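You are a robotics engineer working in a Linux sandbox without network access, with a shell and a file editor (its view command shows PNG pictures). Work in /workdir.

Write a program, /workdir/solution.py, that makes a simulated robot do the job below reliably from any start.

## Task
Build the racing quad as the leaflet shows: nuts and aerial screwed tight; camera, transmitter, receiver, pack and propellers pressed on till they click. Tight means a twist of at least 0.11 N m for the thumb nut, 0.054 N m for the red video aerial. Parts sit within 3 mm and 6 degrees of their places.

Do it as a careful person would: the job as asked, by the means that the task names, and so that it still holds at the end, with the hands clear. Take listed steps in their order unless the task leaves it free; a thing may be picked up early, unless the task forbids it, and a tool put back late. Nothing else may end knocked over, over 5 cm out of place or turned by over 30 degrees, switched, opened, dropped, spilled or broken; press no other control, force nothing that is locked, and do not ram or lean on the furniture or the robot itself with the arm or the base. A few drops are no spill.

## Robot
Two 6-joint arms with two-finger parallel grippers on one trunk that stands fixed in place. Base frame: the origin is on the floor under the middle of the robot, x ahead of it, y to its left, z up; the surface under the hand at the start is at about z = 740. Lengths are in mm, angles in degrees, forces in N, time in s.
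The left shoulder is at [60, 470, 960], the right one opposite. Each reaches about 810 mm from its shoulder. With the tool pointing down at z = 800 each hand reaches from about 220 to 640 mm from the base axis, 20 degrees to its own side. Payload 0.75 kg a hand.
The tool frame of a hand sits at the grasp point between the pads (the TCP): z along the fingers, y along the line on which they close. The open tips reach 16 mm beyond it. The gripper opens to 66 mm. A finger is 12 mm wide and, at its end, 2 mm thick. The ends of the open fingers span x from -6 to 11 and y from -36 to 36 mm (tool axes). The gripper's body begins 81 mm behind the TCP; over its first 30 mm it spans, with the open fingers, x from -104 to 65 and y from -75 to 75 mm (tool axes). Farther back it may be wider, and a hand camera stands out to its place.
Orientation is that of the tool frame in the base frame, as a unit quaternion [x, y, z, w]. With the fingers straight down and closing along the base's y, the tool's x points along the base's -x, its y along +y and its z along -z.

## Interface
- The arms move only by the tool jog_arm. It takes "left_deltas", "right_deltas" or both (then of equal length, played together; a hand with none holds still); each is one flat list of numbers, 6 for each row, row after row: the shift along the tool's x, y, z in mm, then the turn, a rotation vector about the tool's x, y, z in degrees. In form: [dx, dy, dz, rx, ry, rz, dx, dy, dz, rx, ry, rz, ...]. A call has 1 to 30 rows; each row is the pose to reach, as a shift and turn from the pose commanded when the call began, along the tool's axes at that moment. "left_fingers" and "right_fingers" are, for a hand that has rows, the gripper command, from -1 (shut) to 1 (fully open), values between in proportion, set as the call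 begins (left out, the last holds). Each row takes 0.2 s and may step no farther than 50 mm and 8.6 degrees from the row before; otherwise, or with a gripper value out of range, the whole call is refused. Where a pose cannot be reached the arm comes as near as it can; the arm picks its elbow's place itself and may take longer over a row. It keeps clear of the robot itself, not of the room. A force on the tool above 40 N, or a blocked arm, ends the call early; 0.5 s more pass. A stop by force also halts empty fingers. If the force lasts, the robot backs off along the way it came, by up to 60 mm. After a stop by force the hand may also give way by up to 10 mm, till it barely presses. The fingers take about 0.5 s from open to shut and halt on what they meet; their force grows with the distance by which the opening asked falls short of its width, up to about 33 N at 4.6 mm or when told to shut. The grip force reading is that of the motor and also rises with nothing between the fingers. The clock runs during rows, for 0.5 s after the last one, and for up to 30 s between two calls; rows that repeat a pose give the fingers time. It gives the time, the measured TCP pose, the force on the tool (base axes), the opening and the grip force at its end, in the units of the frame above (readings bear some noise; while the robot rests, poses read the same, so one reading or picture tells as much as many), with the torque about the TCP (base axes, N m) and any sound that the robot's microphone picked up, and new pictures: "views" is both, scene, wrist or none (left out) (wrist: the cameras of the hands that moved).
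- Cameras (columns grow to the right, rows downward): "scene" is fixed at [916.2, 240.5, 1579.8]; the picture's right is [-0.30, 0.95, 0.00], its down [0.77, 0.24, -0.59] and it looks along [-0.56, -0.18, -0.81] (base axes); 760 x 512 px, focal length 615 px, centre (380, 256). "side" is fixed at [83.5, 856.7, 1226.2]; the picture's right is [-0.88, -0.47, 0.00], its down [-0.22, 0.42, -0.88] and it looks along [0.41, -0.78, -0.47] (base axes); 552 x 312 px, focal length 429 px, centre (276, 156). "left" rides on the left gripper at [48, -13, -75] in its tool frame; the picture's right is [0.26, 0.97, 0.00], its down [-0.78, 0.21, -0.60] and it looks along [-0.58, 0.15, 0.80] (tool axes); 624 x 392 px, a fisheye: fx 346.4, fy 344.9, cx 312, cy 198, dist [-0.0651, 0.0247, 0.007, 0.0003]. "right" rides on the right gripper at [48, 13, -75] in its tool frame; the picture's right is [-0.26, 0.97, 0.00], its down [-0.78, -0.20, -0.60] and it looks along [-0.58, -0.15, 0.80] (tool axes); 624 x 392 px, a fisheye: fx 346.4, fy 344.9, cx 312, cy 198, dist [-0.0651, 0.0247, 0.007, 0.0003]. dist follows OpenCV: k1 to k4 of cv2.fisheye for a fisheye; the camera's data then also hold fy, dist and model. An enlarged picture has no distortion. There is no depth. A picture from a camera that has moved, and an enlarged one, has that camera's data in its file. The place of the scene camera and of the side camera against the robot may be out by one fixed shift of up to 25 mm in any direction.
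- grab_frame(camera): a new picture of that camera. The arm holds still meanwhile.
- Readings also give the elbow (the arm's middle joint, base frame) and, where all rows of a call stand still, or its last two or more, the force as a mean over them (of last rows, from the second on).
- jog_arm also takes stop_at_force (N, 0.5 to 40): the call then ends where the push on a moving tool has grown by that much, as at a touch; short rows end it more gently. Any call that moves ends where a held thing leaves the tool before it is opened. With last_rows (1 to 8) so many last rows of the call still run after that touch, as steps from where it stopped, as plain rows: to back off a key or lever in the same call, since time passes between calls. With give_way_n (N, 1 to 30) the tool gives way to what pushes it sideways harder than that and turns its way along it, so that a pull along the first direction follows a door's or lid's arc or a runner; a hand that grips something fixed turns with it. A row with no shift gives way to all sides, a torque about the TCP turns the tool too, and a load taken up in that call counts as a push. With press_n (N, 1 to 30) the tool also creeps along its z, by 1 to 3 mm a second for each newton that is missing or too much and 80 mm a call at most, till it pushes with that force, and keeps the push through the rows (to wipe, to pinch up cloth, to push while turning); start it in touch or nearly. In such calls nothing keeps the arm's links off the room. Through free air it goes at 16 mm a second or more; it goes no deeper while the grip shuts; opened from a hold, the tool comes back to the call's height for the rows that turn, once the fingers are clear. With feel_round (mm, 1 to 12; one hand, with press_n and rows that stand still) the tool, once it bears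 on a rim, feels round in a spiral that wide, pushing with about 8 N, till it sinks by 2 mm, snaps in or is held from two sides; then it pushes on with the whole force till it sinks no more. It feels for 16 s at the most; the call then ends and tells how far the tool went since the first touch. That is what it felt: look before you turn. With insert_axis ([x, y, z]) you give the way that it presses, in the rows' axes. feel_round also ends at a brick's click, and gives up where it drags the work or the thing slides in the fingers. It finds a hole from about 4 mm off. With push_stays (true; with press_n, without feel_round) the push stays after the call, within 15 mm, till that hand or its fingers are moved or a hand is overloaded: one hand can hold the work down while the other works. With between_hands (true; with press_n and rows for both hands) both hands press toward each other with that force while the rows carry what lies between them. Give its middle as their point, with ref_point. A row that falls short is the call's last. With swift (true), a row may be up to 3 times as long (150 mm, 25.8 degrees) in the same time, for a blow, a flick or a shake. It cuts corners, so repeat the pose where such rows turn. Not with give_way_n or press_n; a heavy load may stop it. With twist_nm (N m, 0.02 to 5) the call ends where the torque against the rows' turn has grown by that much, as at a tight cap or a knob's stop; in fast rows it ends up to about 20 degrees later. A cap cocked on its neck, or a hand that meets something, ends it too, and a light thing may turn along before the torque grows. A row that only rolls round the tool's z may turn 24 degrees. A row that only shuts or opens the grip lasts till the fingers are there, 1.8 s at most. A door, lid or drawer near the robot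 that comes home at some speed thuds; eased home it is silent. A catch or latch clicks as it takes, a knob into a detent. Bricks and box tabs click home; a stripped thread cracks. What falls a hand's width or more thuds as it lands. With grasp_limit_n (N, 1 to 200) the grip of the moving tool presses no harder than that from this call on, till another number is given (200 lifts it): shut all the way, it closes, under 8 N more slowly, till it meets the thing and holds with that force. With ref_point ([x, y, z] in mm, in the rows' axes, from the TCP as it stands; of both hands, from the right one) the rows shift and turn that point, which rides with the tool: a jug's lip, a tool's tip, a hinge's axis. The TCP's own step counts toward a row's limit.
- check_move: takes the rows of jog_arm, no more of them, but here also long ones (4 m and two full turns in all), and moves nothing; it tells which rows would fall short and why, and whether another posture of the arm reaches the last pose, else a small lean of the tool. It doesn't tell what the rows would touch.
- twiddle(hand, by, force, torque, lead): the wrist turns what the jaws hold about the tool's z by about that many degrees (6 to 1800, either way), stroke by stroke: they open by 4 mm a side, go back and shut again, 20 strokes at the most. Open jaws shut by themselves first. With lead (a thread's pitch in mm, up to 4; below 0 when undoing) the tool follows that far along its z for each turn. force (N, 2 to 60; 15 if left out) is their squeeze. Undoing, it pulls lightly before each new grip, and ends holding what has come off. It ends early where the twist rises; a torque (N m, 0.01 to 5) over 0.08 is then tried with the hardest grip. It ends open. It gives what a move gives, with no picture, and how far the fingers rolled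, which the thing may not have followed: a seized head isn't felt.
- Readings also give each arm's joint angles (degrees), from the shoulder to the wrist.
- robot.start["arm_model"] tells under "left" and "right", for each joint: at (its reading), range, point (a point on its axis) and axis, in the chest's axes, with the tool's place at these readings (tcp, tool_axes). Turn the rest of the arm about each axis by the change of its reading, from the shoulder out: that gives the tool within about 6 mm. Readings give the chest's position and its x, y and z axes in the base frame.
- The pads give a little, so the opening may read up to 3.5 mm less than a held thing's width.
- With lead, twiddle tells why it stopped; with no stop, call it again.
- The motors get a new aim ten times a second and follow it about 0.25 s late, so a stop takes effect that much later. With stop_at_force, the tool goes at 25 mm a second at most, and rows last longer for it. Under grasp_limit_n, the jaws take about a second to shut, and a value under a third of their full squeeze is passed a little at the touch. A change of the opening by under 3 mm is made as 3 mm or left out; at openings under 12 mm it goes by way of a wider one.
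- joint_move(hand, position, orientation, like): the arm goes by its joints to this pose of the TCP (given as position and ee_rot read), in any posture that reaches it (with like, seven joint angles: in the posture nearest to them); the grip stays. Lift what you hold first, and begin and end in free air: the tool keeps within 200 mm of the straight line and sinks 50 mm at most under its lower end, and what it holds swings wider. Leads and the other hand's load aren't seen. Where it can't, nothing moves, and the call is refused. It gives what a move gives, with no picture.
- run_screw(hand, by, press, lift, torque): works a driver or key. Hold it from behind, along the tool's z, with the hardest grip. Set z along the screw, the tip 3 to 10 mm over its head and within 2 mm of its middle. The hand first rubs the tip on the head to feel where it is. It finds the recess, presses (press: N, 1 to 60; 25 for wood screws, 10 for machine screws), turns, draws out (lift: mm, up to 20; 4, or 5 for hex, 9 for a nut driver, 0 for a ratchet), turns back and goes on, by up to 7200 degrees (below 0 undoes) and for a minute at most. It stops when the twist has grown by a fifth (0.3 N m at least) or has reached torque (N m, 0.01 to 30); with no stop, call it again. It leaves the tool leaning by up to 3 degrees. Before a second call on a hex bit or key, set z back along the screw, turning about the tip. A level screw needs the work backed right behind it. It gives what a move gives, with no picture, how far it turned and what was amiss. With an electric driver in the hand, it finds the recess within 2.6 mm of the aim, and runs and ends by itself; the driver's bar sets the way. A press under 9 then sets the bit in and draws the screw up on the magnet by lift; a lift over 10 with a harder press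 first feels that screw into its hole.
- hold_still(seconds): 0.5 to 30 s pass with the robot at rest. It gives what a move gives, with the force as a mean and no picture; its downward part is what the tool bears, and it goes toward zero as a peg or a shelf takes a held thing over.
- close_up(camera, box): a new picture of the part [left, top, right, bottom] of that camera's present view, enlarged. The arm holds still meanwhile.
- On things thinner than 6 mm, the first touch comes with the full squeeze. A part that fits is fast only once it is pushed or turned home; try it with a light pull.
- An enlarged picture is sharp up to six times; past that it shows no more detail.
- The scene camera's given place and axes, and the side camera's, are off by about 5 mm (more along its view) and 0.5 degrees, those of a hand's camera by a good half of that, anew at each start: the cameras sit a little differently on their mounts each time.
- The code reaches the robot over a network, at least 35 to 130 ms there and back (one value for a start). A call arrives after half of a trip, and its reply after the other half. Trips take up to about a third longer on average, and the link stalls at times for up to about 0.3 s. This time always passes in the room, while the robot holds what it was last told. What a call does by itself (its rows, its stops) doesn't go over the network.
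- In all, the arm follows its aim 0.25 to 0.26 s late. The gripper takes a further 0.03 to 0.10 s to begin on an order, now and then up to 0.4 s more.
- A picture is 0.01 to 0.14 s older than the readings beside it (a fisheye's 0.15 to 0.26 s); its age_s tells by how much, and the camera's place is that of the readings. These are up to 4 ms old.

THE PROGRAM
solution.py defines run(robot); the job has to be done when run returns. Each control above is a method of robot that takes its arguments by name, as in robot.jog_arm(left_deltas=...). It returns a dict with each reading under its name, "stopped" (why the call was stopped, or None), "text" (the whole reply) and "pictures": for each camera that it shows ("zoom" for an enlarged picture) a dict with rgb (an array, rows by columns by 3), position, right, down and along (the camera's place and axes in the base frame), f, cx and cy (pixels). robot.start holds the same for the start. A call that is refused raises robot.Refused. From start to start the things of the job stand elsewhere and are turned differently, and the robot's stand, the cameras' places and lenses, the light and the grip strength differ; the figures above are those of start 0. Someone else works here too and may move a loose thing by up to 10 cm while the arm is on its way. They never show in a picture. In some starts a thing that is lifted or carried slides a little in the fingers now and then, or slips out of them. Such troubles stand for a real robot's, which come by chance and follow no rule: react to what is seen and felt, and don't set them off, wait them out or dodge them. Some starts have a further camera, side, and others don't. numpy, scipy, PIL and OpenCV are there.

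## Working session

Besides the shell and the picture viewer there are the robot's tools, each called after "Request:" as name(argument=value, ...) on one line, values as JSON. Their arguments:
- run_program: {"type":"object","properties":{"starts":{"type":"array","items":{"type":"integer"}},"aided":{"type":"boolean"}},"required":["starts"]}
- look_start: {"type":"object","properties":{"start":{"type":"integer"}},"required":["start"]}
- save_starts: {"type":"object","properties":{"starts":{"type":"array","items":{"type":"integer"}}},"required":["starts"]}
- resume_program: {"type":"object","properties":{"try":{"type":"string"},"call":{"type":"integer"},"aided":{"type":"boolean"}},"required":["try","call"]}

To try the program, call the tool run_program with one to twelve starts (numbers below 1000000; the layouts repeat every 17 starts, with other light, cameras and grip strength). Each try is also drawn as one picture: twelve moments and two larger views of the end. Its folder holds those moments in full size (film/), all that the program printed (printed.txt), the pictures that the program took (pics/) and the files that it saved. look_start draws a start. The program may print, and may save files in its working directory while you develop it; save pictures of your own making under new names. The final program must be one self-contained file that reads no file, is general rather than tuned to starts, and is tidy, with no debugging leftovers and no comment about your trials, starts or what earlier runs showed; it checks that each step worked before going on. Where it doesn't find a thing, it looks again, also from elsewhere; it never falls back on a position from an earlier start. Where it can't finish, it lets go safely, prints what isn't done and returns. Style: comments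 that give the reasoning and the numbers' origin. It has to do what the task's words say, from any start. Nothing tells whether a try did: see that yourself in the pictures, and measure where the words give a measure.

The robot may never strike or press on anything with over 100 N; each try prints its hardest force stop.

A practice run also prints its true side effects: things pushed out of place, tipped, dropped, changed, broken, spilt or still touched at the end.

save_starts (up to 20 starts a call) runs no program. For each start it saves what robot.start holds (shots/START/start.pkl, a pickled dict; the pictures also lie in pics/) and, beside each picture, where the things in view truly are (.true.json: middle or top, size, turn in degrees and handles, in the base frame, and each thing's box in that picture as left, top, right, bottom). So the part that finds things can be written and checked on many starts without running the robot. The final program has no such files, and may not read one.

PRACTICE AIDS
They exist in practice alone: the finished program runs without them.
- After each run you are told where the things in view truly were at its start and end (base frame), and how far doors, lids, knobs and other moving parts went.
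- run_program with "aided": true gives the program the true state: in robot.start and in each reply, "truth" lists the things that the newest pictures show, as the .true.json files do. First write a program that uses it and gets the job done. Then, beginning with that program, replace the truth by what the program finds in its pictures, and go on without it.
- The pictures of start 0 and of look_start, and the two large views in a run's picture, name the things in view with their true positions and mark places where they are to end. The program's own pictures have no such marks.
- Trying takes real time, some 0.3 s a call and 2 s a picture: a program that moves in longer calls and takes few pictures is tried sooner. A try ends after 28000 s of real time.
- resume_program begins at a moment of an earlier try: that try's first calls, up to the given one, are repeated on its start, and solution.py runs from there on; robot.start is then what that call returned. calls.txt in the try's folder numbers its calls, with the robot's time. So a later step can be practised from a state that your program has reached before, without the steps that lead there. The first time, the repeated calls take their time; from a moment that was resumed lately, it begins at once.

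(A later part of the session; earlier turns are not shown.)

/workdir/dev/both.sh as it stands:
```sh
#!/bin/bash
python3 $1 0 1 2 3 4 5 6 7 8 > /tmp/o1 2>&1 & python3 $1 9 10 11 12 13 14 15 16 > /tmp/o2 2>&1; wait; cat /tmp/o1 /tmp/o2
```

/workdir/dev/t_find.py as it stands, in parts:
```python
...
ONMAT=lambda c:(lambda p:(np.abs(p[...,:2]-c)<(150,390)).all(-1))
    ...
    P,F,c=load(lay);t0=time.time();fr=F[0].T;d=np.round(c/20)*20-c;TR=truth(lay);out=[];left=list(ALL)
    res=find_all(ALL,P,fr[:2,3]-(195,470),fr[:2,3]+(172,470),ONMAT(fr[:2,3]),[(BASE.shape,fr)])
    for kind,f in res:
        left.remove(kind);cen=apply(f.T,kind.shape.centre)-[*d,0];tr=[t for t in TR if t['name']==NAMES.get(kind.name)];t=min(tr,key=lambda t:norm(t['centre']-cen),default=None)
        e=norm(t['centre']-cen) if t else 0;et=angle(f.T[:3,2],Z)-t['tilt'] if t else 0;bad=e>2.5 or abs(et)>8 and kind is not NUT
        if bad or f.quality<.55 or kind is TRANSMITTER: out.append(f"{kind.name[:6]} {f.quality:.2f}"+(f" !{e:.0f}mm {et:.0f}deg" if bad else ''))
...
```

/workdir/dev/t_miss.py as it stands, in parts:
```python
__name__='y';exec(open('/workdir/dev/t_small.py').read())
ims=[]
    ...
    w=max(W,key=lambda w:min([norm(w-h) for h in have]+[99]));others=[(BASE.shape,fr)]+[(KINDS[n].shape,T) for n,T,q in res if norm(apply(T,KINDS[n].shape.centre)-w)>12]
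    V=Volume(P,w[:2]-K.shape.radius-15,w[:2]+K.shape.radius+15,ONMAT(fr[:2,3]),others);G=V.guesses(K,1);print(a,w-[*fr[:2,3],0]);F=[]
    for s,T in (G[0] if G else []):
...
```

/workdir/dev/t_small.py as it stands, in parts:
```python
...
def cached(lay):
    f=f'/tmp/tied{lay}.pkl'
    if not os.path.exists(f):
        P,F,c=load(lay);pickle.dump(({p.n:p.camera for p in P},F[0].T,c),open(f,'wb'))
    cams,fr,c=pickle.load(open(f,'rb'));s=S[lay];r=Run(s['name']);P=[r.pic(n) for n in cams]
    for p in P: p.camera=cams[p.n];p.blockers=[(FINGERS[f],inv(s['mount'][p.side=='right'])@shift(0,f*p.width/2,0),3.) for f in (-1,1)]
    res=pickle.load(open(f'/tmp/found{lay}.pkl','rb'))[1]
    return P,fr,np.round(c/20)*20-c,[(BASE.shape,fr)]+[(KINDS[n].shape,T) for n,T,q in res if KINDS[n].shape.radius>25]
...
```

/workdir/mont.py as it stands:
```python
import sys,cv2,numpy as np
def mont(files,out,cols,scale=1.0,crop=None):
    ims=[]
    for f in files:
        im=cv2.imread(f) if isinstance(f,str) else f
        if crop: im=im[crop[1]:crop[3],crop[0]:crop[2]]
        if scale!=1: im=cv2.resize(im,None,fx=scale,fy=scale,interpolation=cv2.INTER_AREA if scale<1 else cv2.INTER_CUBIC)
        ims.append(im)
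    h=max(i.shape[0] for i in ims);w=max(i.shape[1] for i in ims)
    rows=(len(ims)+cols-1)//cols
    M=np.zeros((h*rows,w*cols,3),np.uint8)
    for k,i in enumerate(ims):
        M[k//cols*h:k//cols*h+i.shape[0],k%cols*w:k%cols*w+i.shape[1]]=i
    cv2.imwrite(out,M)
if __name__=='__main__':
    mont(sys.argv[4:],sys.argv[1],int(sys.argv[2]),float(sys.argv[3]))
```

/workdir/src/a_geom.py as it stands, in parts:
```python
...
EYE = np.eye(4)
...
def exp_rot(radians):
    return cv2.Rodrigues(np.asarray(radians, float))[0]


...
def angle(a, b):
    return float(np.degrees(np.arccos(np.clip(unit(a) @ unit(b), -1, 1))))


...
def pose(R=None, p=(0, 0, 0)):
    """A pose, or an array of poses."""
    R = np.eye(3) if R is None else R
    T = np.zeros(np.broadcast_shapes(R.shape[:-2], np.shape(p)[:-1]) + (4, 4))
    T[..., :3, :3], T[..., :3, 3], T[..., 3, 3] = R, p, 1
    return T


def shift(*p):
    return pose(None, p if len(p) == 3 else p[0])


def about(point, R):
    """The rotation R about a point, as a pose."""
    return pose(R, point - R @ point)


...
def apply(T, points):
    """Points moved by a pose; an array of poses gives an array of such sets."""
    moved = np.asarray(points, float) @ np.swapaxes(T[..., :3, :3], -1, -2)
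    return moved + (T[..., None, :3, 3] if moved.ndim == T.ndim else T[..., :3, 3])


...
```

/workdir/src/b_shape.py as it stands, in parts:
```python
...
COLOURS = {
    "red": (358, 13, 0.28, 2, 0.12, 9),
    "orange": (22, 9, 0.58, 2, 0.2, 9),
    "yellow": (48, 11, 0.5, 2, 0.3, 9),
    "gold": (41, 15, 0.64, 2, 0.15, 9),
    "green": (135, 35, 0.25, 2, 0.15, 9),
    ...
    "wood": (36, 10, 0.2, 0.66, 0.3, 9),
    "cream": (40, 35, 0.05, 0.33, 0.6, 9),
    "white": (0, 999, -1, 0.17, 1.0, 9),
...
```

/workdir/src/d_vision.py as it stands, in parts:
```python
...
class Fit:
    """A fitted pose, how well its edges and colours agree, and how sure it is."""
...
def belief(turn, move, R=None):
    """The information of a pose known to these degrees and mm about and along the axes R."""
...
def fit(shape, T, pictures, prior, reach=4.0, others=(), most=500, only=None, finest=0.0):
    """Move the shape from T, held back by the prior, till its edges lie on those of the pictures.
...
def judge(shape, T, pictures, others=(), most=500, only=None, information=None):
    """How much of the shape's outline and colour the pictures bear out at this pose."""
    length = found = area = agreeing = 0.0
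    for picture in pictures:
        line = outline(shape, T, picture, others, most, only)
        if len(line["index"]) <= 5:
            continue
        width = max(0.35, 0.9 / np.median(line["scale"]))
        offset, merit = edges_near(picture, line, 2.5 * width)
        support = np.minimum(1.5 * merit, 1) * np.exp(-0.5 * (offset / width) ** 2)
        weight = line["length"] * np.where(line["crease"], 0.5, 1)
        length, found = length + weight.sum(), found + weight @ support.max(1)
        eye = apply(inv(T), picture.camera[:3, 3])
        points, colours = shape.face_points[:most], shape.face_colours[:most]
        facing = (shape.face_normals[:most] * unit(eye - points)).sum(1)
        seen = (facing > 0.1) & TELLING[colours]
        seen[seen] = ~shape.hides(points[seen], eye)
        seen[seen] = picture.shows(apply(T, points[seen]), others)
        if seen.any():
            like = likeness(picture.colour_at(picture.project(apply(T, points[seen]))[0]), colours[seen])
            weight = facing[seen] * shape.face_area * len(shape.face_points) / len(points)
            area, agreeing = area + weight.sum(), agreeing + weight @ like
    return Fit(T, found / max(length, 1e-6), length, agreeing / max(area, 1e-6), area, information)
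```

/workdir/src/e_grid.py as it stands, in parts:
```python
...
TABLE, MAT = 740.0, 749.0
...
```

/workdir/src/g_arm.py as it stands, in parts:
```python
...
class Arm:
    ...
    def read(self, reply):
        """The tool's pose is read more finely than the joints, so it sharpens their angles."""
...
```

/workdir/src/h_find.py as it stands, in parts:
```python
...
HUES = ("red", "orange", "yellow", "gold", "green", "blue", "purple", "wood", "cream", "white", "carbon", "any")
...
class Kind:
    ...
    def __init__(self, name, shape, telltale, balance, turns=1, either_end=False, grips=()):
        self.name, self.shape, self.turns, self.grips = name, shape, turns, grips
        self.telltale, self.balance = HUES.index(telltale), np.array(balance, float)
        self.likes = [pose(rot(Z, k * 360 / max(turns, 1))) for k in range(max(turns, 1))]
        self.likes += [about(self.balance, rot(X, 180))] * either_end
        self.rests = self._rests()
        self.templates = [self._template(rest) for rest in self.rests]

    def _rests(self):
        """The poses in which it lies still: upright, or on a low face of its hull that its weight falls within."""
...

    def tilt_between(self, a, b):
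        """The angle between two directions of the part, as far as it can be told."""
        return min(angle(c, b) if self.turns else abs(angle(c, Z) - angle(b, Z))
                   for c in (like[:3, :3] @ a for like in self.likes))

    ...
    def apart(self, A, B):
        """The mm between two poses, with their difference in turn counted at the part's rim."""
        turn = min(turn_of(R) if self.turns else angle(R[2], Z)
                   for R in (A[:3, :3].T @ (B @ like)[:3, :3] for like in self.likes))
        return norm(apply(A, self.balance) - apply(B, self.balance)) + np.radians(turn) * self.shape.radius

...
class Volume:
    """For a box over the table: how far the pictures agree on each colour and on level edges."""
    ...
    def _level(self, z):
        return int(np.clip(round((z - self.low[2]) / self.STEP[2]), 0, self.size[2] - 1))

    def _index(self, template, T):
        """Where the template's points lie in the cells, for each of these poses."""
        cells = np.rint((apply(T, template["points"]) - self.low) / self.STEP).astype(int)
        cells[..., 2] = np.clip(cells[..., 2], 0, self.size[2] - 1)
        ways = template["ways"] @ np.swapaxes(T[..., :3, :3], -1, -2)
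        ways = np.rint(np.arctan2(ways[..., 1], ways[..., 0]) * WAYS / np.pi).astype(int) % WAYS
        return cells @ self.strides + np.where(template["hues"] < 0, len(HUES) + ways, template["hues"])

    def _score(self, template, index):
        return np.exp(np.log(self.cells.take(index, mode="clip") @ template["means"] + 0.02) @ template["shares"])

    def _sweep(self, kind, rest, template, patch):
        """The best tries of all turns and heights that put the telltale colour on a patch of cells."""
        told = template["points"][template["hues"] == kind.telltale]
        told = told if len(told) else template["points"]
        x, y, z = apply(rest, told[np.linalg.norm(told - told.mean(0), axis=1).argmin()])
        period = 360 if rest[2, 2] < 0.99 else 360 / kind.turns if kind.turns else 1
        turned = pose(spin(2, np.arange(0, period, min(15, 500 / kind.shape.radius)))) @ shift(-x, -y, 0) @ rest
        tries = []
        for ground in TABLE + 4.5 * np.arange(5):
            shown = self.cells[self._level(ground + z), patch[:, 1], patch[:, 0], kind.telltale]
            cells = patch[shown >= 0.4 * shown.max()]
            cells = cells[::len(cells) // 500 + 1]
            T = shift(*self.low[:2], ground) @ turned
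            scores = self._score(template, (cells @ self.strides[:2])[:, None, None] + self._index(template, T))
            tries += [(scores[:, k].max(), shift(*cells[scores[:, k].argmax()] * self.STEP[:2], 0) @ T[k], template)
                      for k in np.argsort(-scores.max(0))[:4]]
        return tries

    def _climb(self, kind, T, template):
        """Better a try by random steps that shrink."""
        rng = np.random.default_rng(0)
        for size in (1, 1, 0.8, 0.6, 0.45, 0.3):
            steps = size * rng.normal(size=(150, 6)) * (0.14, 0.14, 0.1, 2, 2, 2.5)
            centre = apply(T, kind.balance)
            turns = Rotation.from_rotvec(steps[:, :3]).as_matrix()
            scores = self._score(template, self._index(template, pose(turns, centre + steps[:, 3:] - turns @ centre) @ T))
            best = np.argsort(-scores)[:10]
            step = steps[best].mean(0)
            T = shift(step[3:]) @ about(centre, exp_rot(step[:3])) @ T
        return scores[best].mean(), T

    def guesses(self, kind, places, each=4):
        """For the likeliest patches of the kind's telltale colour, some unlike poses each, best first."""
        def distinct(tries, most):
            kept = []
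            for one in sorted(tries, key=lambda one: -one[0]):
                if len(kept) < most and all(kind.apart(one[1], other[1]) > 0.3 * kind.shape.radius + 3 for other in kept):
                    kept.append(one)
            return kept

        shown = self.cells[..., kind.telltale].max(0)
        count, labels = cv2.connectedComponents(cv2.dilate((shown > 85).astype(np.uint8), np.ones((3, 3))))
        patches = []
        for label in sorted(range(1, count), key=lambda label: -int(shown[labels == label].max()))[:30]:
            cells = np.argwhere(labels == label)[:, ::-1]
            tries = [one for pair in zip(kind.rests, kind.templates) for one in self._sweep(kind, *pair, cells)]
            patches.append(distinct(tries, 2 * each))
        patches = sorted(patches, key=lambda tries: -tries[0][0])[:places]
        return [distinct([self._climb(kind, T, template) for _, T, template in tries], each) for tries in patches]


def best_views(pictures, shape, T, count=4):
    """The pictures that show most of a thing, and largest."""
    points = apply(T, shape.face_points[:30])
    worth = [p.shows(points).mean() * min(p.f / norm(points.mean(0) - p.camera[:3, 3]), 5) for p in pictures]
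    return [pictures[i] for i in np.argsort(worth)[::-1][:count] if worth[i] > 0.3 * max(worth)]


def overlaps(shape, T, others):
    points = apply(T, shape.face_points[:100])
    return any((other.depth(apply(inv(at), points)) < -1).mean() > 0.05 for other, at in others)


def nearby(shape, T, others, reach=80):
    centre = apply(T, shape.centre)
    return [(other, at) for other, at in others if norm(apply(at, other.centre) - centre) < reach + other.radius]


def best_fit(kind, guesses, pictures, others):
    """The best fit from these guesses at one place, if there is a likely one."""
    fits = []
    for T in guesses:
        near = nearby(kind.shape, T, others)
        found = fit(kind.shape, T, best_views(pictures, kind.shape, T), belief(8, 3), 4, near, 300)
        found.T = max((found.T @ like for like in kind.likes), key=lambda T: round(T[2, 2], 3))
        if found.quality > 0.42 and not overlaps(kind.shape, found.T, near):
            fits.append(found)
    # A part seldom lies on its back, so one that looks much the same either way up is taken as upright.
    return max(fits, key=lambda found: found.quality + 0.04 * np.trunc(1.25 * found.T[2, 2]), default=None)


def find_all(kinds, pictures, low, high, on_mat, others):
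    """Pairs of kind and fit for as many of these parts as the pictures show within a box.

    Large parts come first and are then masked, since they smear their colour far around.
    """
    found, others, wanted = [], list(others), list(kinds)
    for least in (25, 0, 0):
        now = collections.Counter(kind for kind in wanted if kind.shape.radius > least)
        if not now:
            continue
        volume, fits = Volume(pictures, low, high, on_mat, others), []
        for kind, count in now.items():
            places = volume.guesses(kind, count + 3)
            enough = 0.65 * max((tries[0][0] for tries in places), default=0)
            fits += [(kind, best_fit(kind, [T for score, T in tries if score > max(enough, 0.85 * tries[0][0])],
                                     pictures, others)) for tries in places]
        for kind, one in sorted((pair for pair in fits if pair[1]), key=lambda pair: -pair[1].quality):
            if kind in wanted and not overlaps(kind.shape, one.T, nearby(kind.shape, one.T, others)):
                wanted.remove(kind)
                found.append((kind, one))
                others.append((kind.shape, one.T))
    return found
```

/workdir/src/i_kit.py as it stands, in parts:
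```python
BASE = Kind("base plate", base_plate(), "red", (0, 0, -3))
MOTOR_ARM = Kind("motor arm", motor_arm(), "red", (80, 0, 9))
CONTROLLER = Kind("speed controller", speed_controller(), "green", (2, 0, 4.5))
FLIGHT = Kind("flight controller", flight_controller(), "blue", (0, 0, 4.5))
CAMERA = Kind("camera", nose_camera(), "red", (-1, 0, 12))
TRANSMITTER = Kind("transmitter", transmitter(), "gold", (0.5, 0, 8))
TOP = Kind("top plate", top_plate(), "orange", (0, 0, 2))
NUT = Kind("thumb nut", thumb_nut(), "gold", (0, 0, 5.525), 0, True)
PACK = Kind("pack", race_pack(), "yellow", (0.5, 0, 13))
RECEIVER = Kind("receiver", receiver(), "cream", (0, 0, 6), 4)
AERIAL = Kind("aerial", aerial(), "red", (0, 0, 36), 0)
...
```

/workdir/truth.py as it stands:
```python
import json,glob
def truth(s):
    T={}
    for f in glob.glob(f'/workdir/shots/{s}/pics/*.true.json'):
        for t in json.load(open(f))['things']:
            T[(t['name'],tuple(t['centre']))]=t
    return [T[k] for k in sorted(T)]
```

View /workdir/pics/m.png

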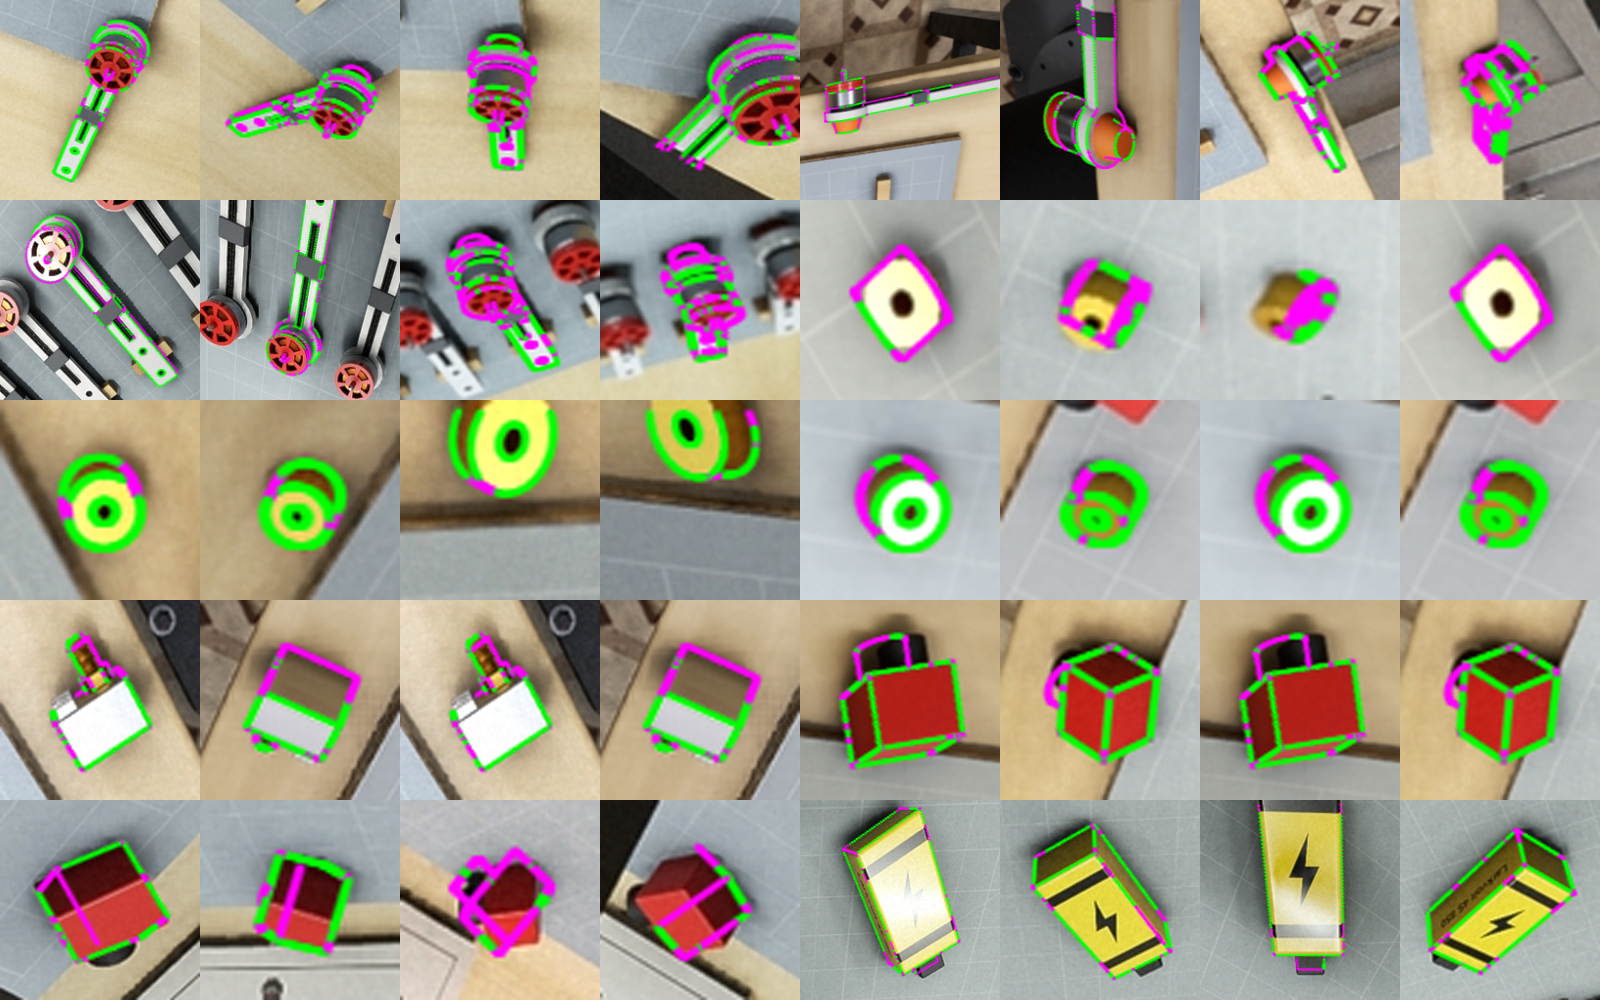

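```bash
cd /workdir && python3 - <<'E'
s=open('/workdir/src/h_find.py').read()
a=s.index('    def _climb(');b=s.index('def best_views')
s=s[:a]+'''    def _climb(self, kind, T, template):
        """Better a try by random steps that shrink."""
        rng = np.random.default_rng(0)
        for size in (1, 1, 0.8, 0.6, 0.4):
            steps = size * rng.normal(size=(120, 6)) * (0.1, 0.1, 0.08, 1.5, 1.5, 2)
            centre = apply(T, kind.balance)
            turns = Rotation.from_rotvec(steps[:, :3]).as_matrix()
            scores = self._score(template, self._index(template, pose(turns, centre + steps[:, 3:] - turns @ centre) @ T))
            best = np.argsort(-scores)[:10]
            step = steps[best].mean(0)
            T = shift(step[3:]) @ about(centre, exp_rot(step[:3])) @ T
        return scores[best].mean(), T

    def _patches(self, hue):
        """The cells within 13 mm of each peak of a colour, strongest first."""
        shown = np.max([cv2.GaussianBlur(np.array(level), (0, 0), 1.2) for level in self.cells[..., hue]], 0)
        around = np.argwhere(np.hypot(*np.mgrid[-7:8, -7:8]) < 6.6) - 7
        for _ in range(30):
            _, value, _, peak = cv2.minMaxLoc(shown)
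            if value < 45:
                return
            cv2.circle(shown, peak, 6, 0, -1)
            yield np.clip(peak + around, 0, self.size[:2] - 1)

    def guesses(self, kind, count):
        """For so many of the likeliest places, the best score and pose for each way of lying."""
        places = [sorted((self._sweep(kind, *pair, patch) for pair in zip(kind.rests, kind.templates)),
                         key=lambda one: -one[0]) for patch in self._patches(kind.telltale)]
        kept = []
        for tries in sorted(places, key=lambda tries: -tries[0][0]):
            if len(kept) < count and all(kind.apart(tries[0][1], other[0][1]) > 12 for other in kept):
                kept.append([one for one in tries if one[0] > 0.75 * tries[0][0]])
        return [sorted((self._climb(kind, *one[1:]) for one in tries), key=lambda one: -one[0]) for tries in kept]


'''+s[b:]
s=s.replace('''            tries += [(scores[:, k].max(), shift(*cells[scores[:, k].argmax()] * self.STEP[:2], 0) @ T[k], template)
                      for k in np.argsort(-scores.max(0))[:4]]
        return tries
''','''            cell, k = np.unravel_index(scores.argmax(), scores.shape)
            tries.append((scores.max(), shift(*cells[cell] * self.STEP[:2], 0) @ T[k], template))
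        return max(tries, key=lambda one: one[0])
''').replace("            cells = cells[::len(cells) // 500 + 1]\n","").replace('"""The best tries of all turns','"""The best try of all turns')
s=s.replace('''        self.rests = self._rests()
''','''        self.rests, self.aliases = self._rests(), self._aliases()
''')
s=s.replace('''    def tilt_between(''','''    def _aliases(self):
        """The turns that lay the largest solid roughly on itself; only details tell them apart."""
        corners = max((solid.vertices for solid in self.shape.solids), key=lambda v: np.ptp(v, axis=0).prod())
        size, middle, aliases = np.ptp(corners, axis=0), (corners.min(0) + corners.max(0)) / 2, [EYE]
        for R in Rotation.create_group("O").as_matrix():
            if np.abs(np.abs(R) @ size - size).max() < 5.5 and all(self.apart(about(middle, R), T) > 3 for T in aliases):
                aliases.append(about(middle, R))
        return aliases[1:]

    def tilt_between(''')
a=s.index('def best_fit(');b=s.index('def find_all(')
s=s[:a]+'''def best_fit(kind, guesses, pictures, others, thorough=False):
    """The best fit from these guesses at one place, if there is a likely one."""
    near = nearby(kind.shape, guesses[0], others)
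    pictures = best_views(pictures, kind.shape, guesses[0])

    def worth(found):
        # A part seldom lies on its back, so one that looks much the same either way up is taken as upright.
        return found.quality + 0.03 * np.trunc(1.25 * found.T[2, 2]) - overlaps(kind.shape, found.T, near)

    def fitted(T, reach):
        found = fit(kind.shape, T, pictures, belief(8, 3), reach, near, 300)
        found.T = max((found.T @ like for like in kind.likes), key=lambda T: round(T[2, 2], 3))
        return found

    best = max((fitted(T, 4) for T in guesses), key=worth)
    for _ in range(2 if thorough else 1):
        if worth(best) > 0.33:
            best = max([best] + [fitted(best.T @ alias, 3) for alias in kind.aliases], key=worth)
    return best if worth(best) > 0.44 else None


'''+s[b:]
s=s.replace('''            enough = 0.65 * max((tries[0][0] for tries in places), default=0)
            fits += [(kind, best_fit(kind, [T for score, T in tries if score > max(enough, 0.85 * tries[0][0])],
                                     pictures, others)) for tries in places]
''','''            enough = max([0.3] + [0.65 * tries[0][0] for tries in places])
            fits += [(kind, best_fit(kind, [T for _, T in tries[:4]], pictures, others))
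                     for tries in places if tries[0][0] > enough]
''')
open('/workdir/src/h_find.py','w').write(s)
s=open('/workdir/src/d_vision.py').read()
s=s.replace("    length = found = area = agreeing = 0.0\n","    length, found, (area, agreeing) = 0.0, 0.0, np.zeros((2, len(COLOURS)))\n")
s=s.replace('''            area, agreeing = area + weight.sum(), agreeing + weight @ like
    return Fit(T, found / max(length, 1e-6), length, agreeing / max(area, 1e-6), area, information)
''','''            area += np.bincount(colours[seen], weight, len(area))
            agreeing += np.bincount(colours[seen], weight * like, len(area))
    # A small patch of another colour tells much, so each colour counts by the root of its area.
    colours = (agreeing / np.sqrt(area + 1e-6)).sum() / np.sqrt(area + 1e-6).sum()
    return Fit(T, found / max(length, 1e-6), length, colours, area.sum(), information)
''')
open('/workdir/src/d_vision.py','w').write(s)
E
python3 - <<'E'
exec(open('/workdir/dev/lib.py').read())
print([(k.name,len(k.rests),len(k.aliases)) for k in globals().values() if isinstance(k,Kind)])
E
dev/both.sh dev/t_find.py
```

```text
[('base plate', 1, 3), ('motor arm', 8, 3), ('speed controller', 2, 7), ('flight controller', 2, 7), ('camera', 6, 23), ('transmitter', 8, 7), ('top plate', 1, 3), ('thumb nut', 2, 2), ('pack', 4, 3), ('receiver', 3, 1), ('aerial', 2, 5), ('purple propeller', 3, 3), ('green propeller', 3, 3)]
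0 transm 0.59 MISSING [] 23
1 transm 0.54 MISSING ['speed controller'] 31
2 transm 0.52 MISSING [] 27
3 top pl 0.71 !9mm 180deg, transm 0.57, speed  0.50 MISSING ['motor arm'] 34
4 top pl 0.81 !9mm 179deg, speed  0.50, transm 0.45 MISSING ['receiver'] 28
5 motor  0.55, transm 0.46 MISSING ['speed controller'] 28
6 speed  0.54, transm 0.50 MISSING ['receiver'] 29
7 flight 0.53, transm 0.55, thumb  0.50 !3mm -10deg MISSING ['receiver'] 29
8 speed  0.54, transm 0.60 MISSING [] 22
9 motor  0.54, transm 0.58 MISSING [] 24
10 transm 0.57 MISSING [] 24
11 transm 0.58, thumb  0.53, speed  0.51 MISSING [] 24
12 speed  0.52, transm 0.47 !7mm 5deg MISSING ['receiver'] 29
13 receiv 0.65 !0mm 178deg MISSING ['transmitter'] 29
14 transm 0.45 MISSING ['receiver'] 27
15 transm 0.53, speed  0.48 MISSING [] 25
16 transm 0.61, speed  0.54 MISSING [] 26
```

```bash
cd /workdir && python3 - <<'E'
s=open('/workdir/src/h_find.py').read()
s=s.replace('''        # A part seldom lies on its back, so one that looks much the same either way up is taken as upright.
        return found.quality + 0.03 * np.trunc(1.25 * found.T[2, 2]) - overlaps(kind.shape, found.T, near)
''','''        # The more edges a pose explains, the better; and a part seldom lies on its back.
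        quality = found.quality + 0.02 * np.trunc(1.25 * found.T[2, 2]) - overlaps(kind.shape, found.T, near)
        return (quality - 0.3) * found.length ** 0.7
''').replace("if worth(best) > 0.33:","if best.quality > 0.33:").replace("return best if worth(best) > 0.44 else None","return best if best.quality > 0.43 and worth(best) > 0 else None")
open('/workdir/src/h_find.py','w').write(s)
E
python3 dev/t_miss.py 4:rec 6:rec 7:rec 12:rec 13:trans 3:motor | awk '/:/{print;n=0;next} n++<2'
```

```text
4:rec [ 83.81 -80.89 755.  ]
   0.73 [ 0.1 -0.4 -0.5] [-0.07 -0.08 -0.99] -> [0.8 0.2 0.2] [ 0.   -0.03 -1.  ] 0.59 0.83 573 4
   0.63 [ 1.2  0.2 -0.7] [-0.04 -0.02  1.  ] -> [1.1 0.4 0.5] [-0.07 -0.07  0.99] 0.52 0.41 699 4
6:rec [126.84 181.28 755.  ]
   0.72 [ 0.1  0.9 -0.5] [-0.08  0.03 -1.  ] -> [1.1 0.6 0.7] [ 0.01 -0.02 -1.  ] 0.56 0.77 545 4
   0.66 [ 1.5  0.3 -0.7] [-0.08 -0.03  1.  ] -> [1.7 0.1 0.1] [-0.1   0.04  0.99] 0.53 0.61 669 4
7:rec [128.89 154.29 755.  ]
   0.72 [ 0.5  0.6 -1.6] [-0.13  0.09 -0.99] -> [-0.  -0.   0.9] [-0.1  -0.03 -0.99] 0.56 0.84 523 4
12:rec [ 58.98 -80.88 755.  ]
   0.72 [ 0.2 -0.2 -1.6] [-0.13 -0.04 -0.99] -> [ 0.8  0.  -0.1] [ 0.01 -0.06 -1.  ] 0.58 0.87 547 4
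   0.64 [ 1.   0.1 -0.5] [-0.05 -0.03  1.  ] -> [1.  0.  0.9] [-0.13 -0.02  0.99] 0.54 0.65 716 4
13:trans [ 29.96 404.19 749.  ]
3:motor [-190.03  355.02  750.  ]
   0.65 [-1.5  1.5 -1.5] [-0.99 -0.02 -0.11] -> [-0.4  1.7 -0.6] [-0.98 -0.02 -0.19] 0.45 0.57 1294 4
   0.55 [0.2 2.3 3.3] [-0.85  0.08  0.52] -> [ 0.7  1.3 -1.7] [-0.86  0.09  0.51] 0.19 0.44 1435 4
```

View /workdir/pics/m.png

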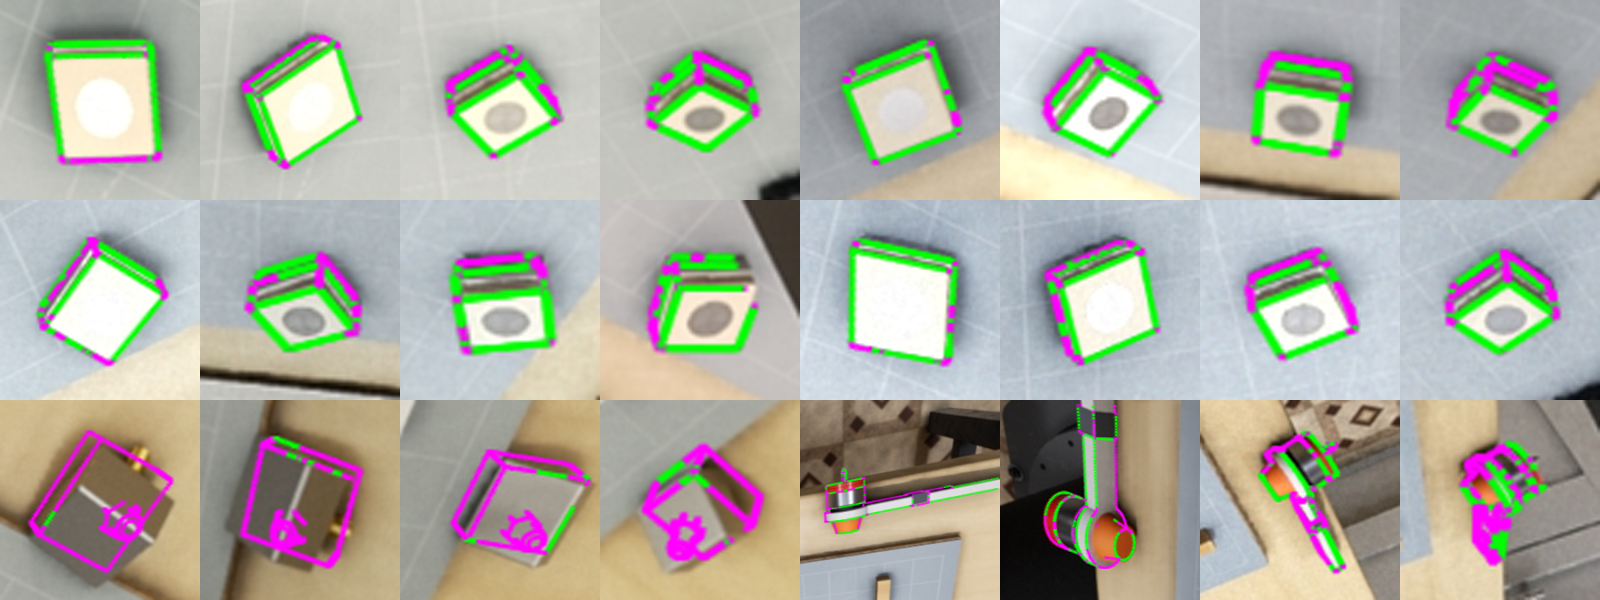

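```bash
cd /workdir && python3 - <<'E'
s=open('/workdir/src/b_shape.py').read()
s=s.replace('"cream": (40, 35, 0.05, 0.33, 0.6, 9)','"cream": (0, 999, -1, 0.33, 0.9, 9)')
open('/workdir/src/b_shape.py','w').write(s)
s=open('/workdir/src/h_find.py').read()
s=s.replace('def _sweep(self, kind, rest, template, patch):','def _sweep(self, kind, rest, template, patch, hue):').replace('told = template["points"][template["hues"] == kind.telltale]','told = template["points"][template["hues"] == hue]').replace("patch[:, 0], kind.telltale]","patch[:, 0], hue]").replace("put the telltale colour on","put a colour of the part on")
s=s.replace('def guesses(self, kind, count):','def guesses(self, kind, count, hue):').replace('self._sweep(kind, *pair, patch)','self._sweep(kind, *pair, patch, hue)').replace('self._patches(kind.telltale)','self._patches(hue)')
s=s.replace('''    Large parts come first and are then masked, since they smear their colour far around.
''','''    Large parts come first and are then masked, since they smear their colour far around.
    The last pass looks at whatever is left over, for parts that hide their telltale colour.
''').replace('for least in (25, 0, 0):','for least, hue in ((25, None), (0, None), (0, None), (0, HUES.index("any"))):').replace('volume.guesses(kind, count + 3)','volume.guesses(kind, count + 3, hue or kind.telltale)')
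open('/workdir/src/h_find.py','w').write(s)
E
sed -i 's/fr\[:2,3\]-(195,470)/fr[:2,3]-(215,470)/' dev/t_find.py; sed -i 's/V.guesses(K,1)/V.guesses(K,1,K.telltale)/' dev/t_miss.py; dev/both.sh dev/t_find.py
```

```text
0 transm 0.59 MISSING [] 24
1 transm 0.54, receiv 0.44 !273mm 4deg MISSING ['speed controller'] 34
2 transm 0.52 MISSING [] 24
3 motor  0.48, transm 0.57, speed  0.50 MISSING [] 25
4 speed  0.50, transm 0.45, receiv 0.44 !102mm 19deg MISSING [] 21
5 motor  0.55, receiv 0.61 !2mm 9deg, thumb  0.55 MISSING ['speed controller', 'transmitter'] 36
6 speed  0.54, transm 0.50 MISSING ['receiver'] 32
7 flight 0.53, transm 0.55, thumb  0.50 !3mm -10deg MISSING [] 35
8 speed  0.54, transm 0.60 MISSING [] 26
9 motor  0.54, receiv 0.46 !150mm 13deg MISSING ['transmitter'] 35
10 transm 0.57 MISSING [] 25
11 transm 0.57, thumb  0.53, speed  0.51, receiv 0.49 !309mm 135deg MISSING [] 22
12 receiv 0.53 !125mm 160deg, speed  0.52, transm 0.51 MISSING [] 25
13 transm 0.50 !4mm 3deg MISSING [] 33
14 transm 0.45 MISSING [] 24
15 transm 0.53, speed  0.48 MISSING [] 24
16 speed  0.54 MISSING ['transmitter'] 38
```

```bash
cd /workdir && cat > /tmp/a.py <<'E'
__name__='y';exec(open('/workdir/dev/t_small.py').read())
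ims=[]
for lay in (9,12,4,16):
    P,fr,d,others=cached(lay);V=Volume(P,fr[:2,3]-(215,470),fr[:2,3]+(172,470),ONMAT(fr[:2,3]),others)
    a=np.dstack([V.cells[5][...,len(HUES)-1],V.cells[...,HUES.index('cream')].max(0),V.cells[6][...,HUES.index('cream')]]).transpose(1,0,2);a=cv2.resize(a,None,fx=2,fy=2)
    for p in V._patches(HUES.index('cream')): c=p.mean(0)*2;cv2.circle(a,(int(c[1]),int(c[0])),12,(255,255,255),1)
    ims.append(a)
mont(ims,'pics/m.png',2)
E
python3 /tmp/a.py
```

```text
(no output)
```

View /workdir/pics/m.png

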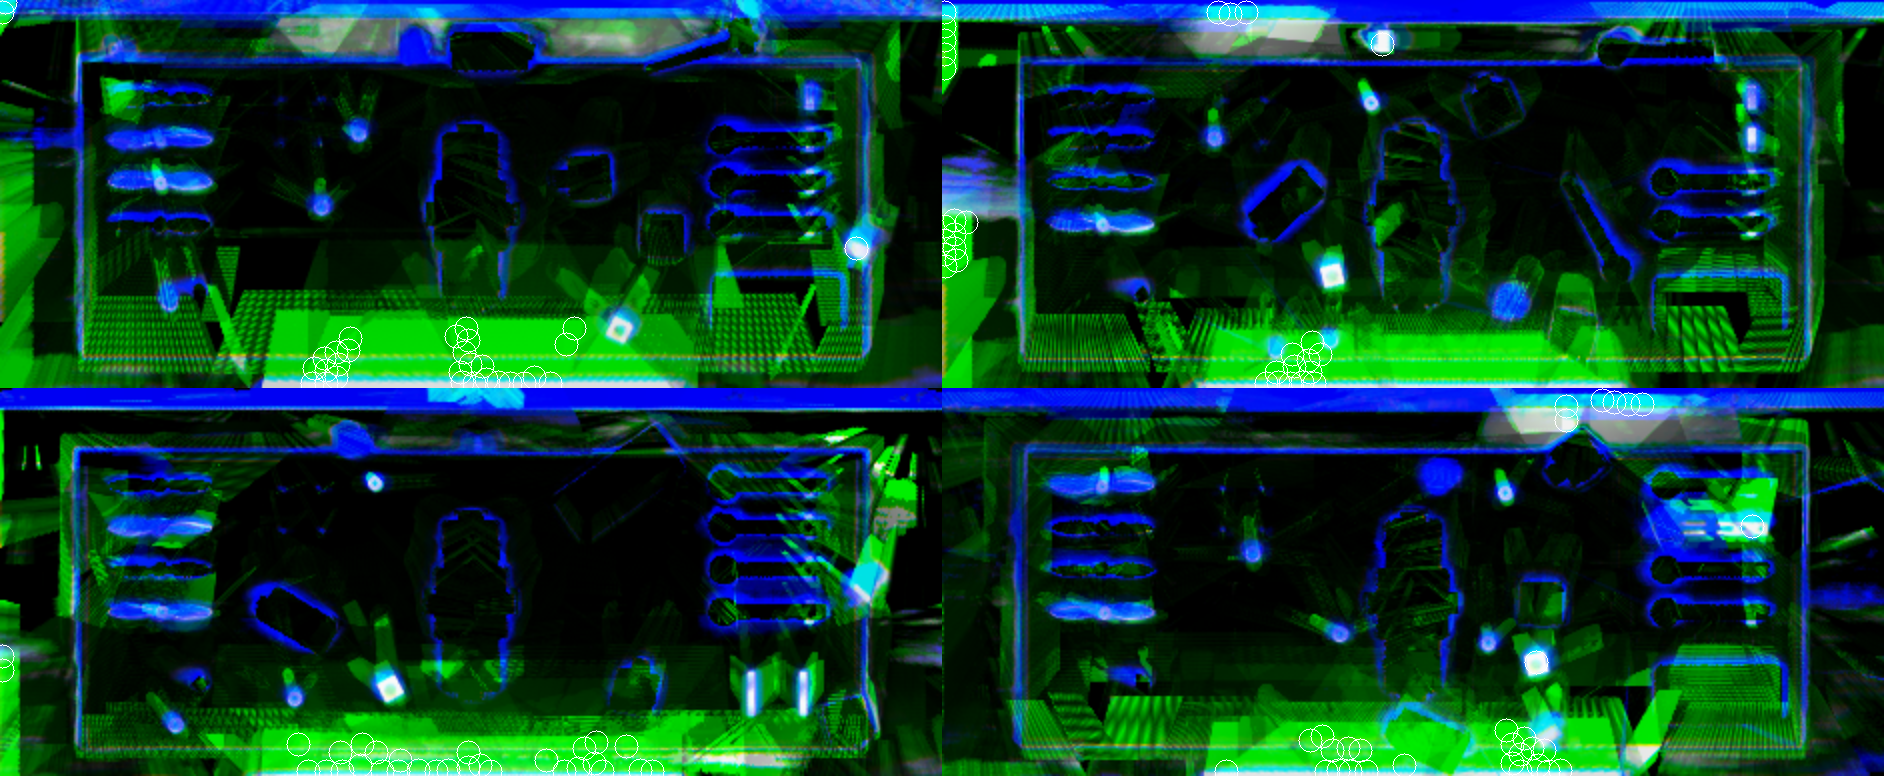

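```bash
cd /workdir && python3 - <<'E'
s=open('/workdir/src/h_find.py').read()
a=s.index('    def _patches(');b=s.index('        around = np.argwhere')
s=s[:a]+'''    def _patches(self, hue, top):
        """The cells within 13 mm of each peak of a colour below a height, strongest first."""
        levels = self.cells[:self._level(top) + 1, :, :, hue].astype(np.float32)
        shown = np.max([cv2.GaussianBlur(level, (0, 0), 1.2) - 0.8 * cv2.blur(level, (31, 31)) for level in levels], 0)
'''+s[b:]
s=s.replace("if value < 45:","if value < 35:").replace("self._patches(hue)]","self._patches(hue, MAT + 5 + kind.shape.vertices[:, 2].max())]")
open('/workdir/src/h_find.py','w').write(s)
s=open('dev/t_find.py').read()
s=s.replace("et=angle(f.T[:3,2],Z)-t[\"tilt\"] if t and kind is not NUT else 0","XX").replace("if t else 0;bad","if t else angle(f.T[:3,2],Z);bad")
open('dev/t_find.py','w').write(s)
E
grep -n "bad=" dev/t_find.py | cut -c1-200;  dev/both.sh dev/t_find.py
```

```text
24:        e=norm(t['centre']-cen) if t else 0;et=angle(f.T[:3,2],Z)-t['tilt'] if t else angle(f.T[:3,2],Z);bad=e>2.5 or abs(et)>8 and kind is not NUT
0 transm 0.59 MISSING [] 24
1 transm 0.54 MISSING ['speed controller'] 31
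2 transm 0.52 MISSING [] 25
3 speed  0.50, motor  0.48, transm 0.57 MISSING [] 24
4 speed  0.50, transm 0.45 MISSING [] 34
5 motor  0.55, thumb  0.55 MISSING ['speed controller', 'transmitter'] 33
6 speed  0.54, thumb  0.53, transm 0.50 MISSING [] 21
7 flight 0.53, transm 0.55, thumb  0.50 !3mm -9deg MISSING [] 22
8 transm 0.60 MISSING [] 21
9 motor  0.54, transm 0.58 MISSING [] 27
10 transm 0.57 MISSING [] 24
11 speed  0.51, transm 0.57 MISSING [] 22
12 speed  0.52, transm 0.51 MISSING [] 22
13 transm 0.50 !4mm 3deg MISSING [] 29
14 transm 0.45 MISSING [] 21
15 speed  0.48, transm 0.53 MISSING [] 22
16 speed  0.54 MISSING ['transmitter'] 31
```

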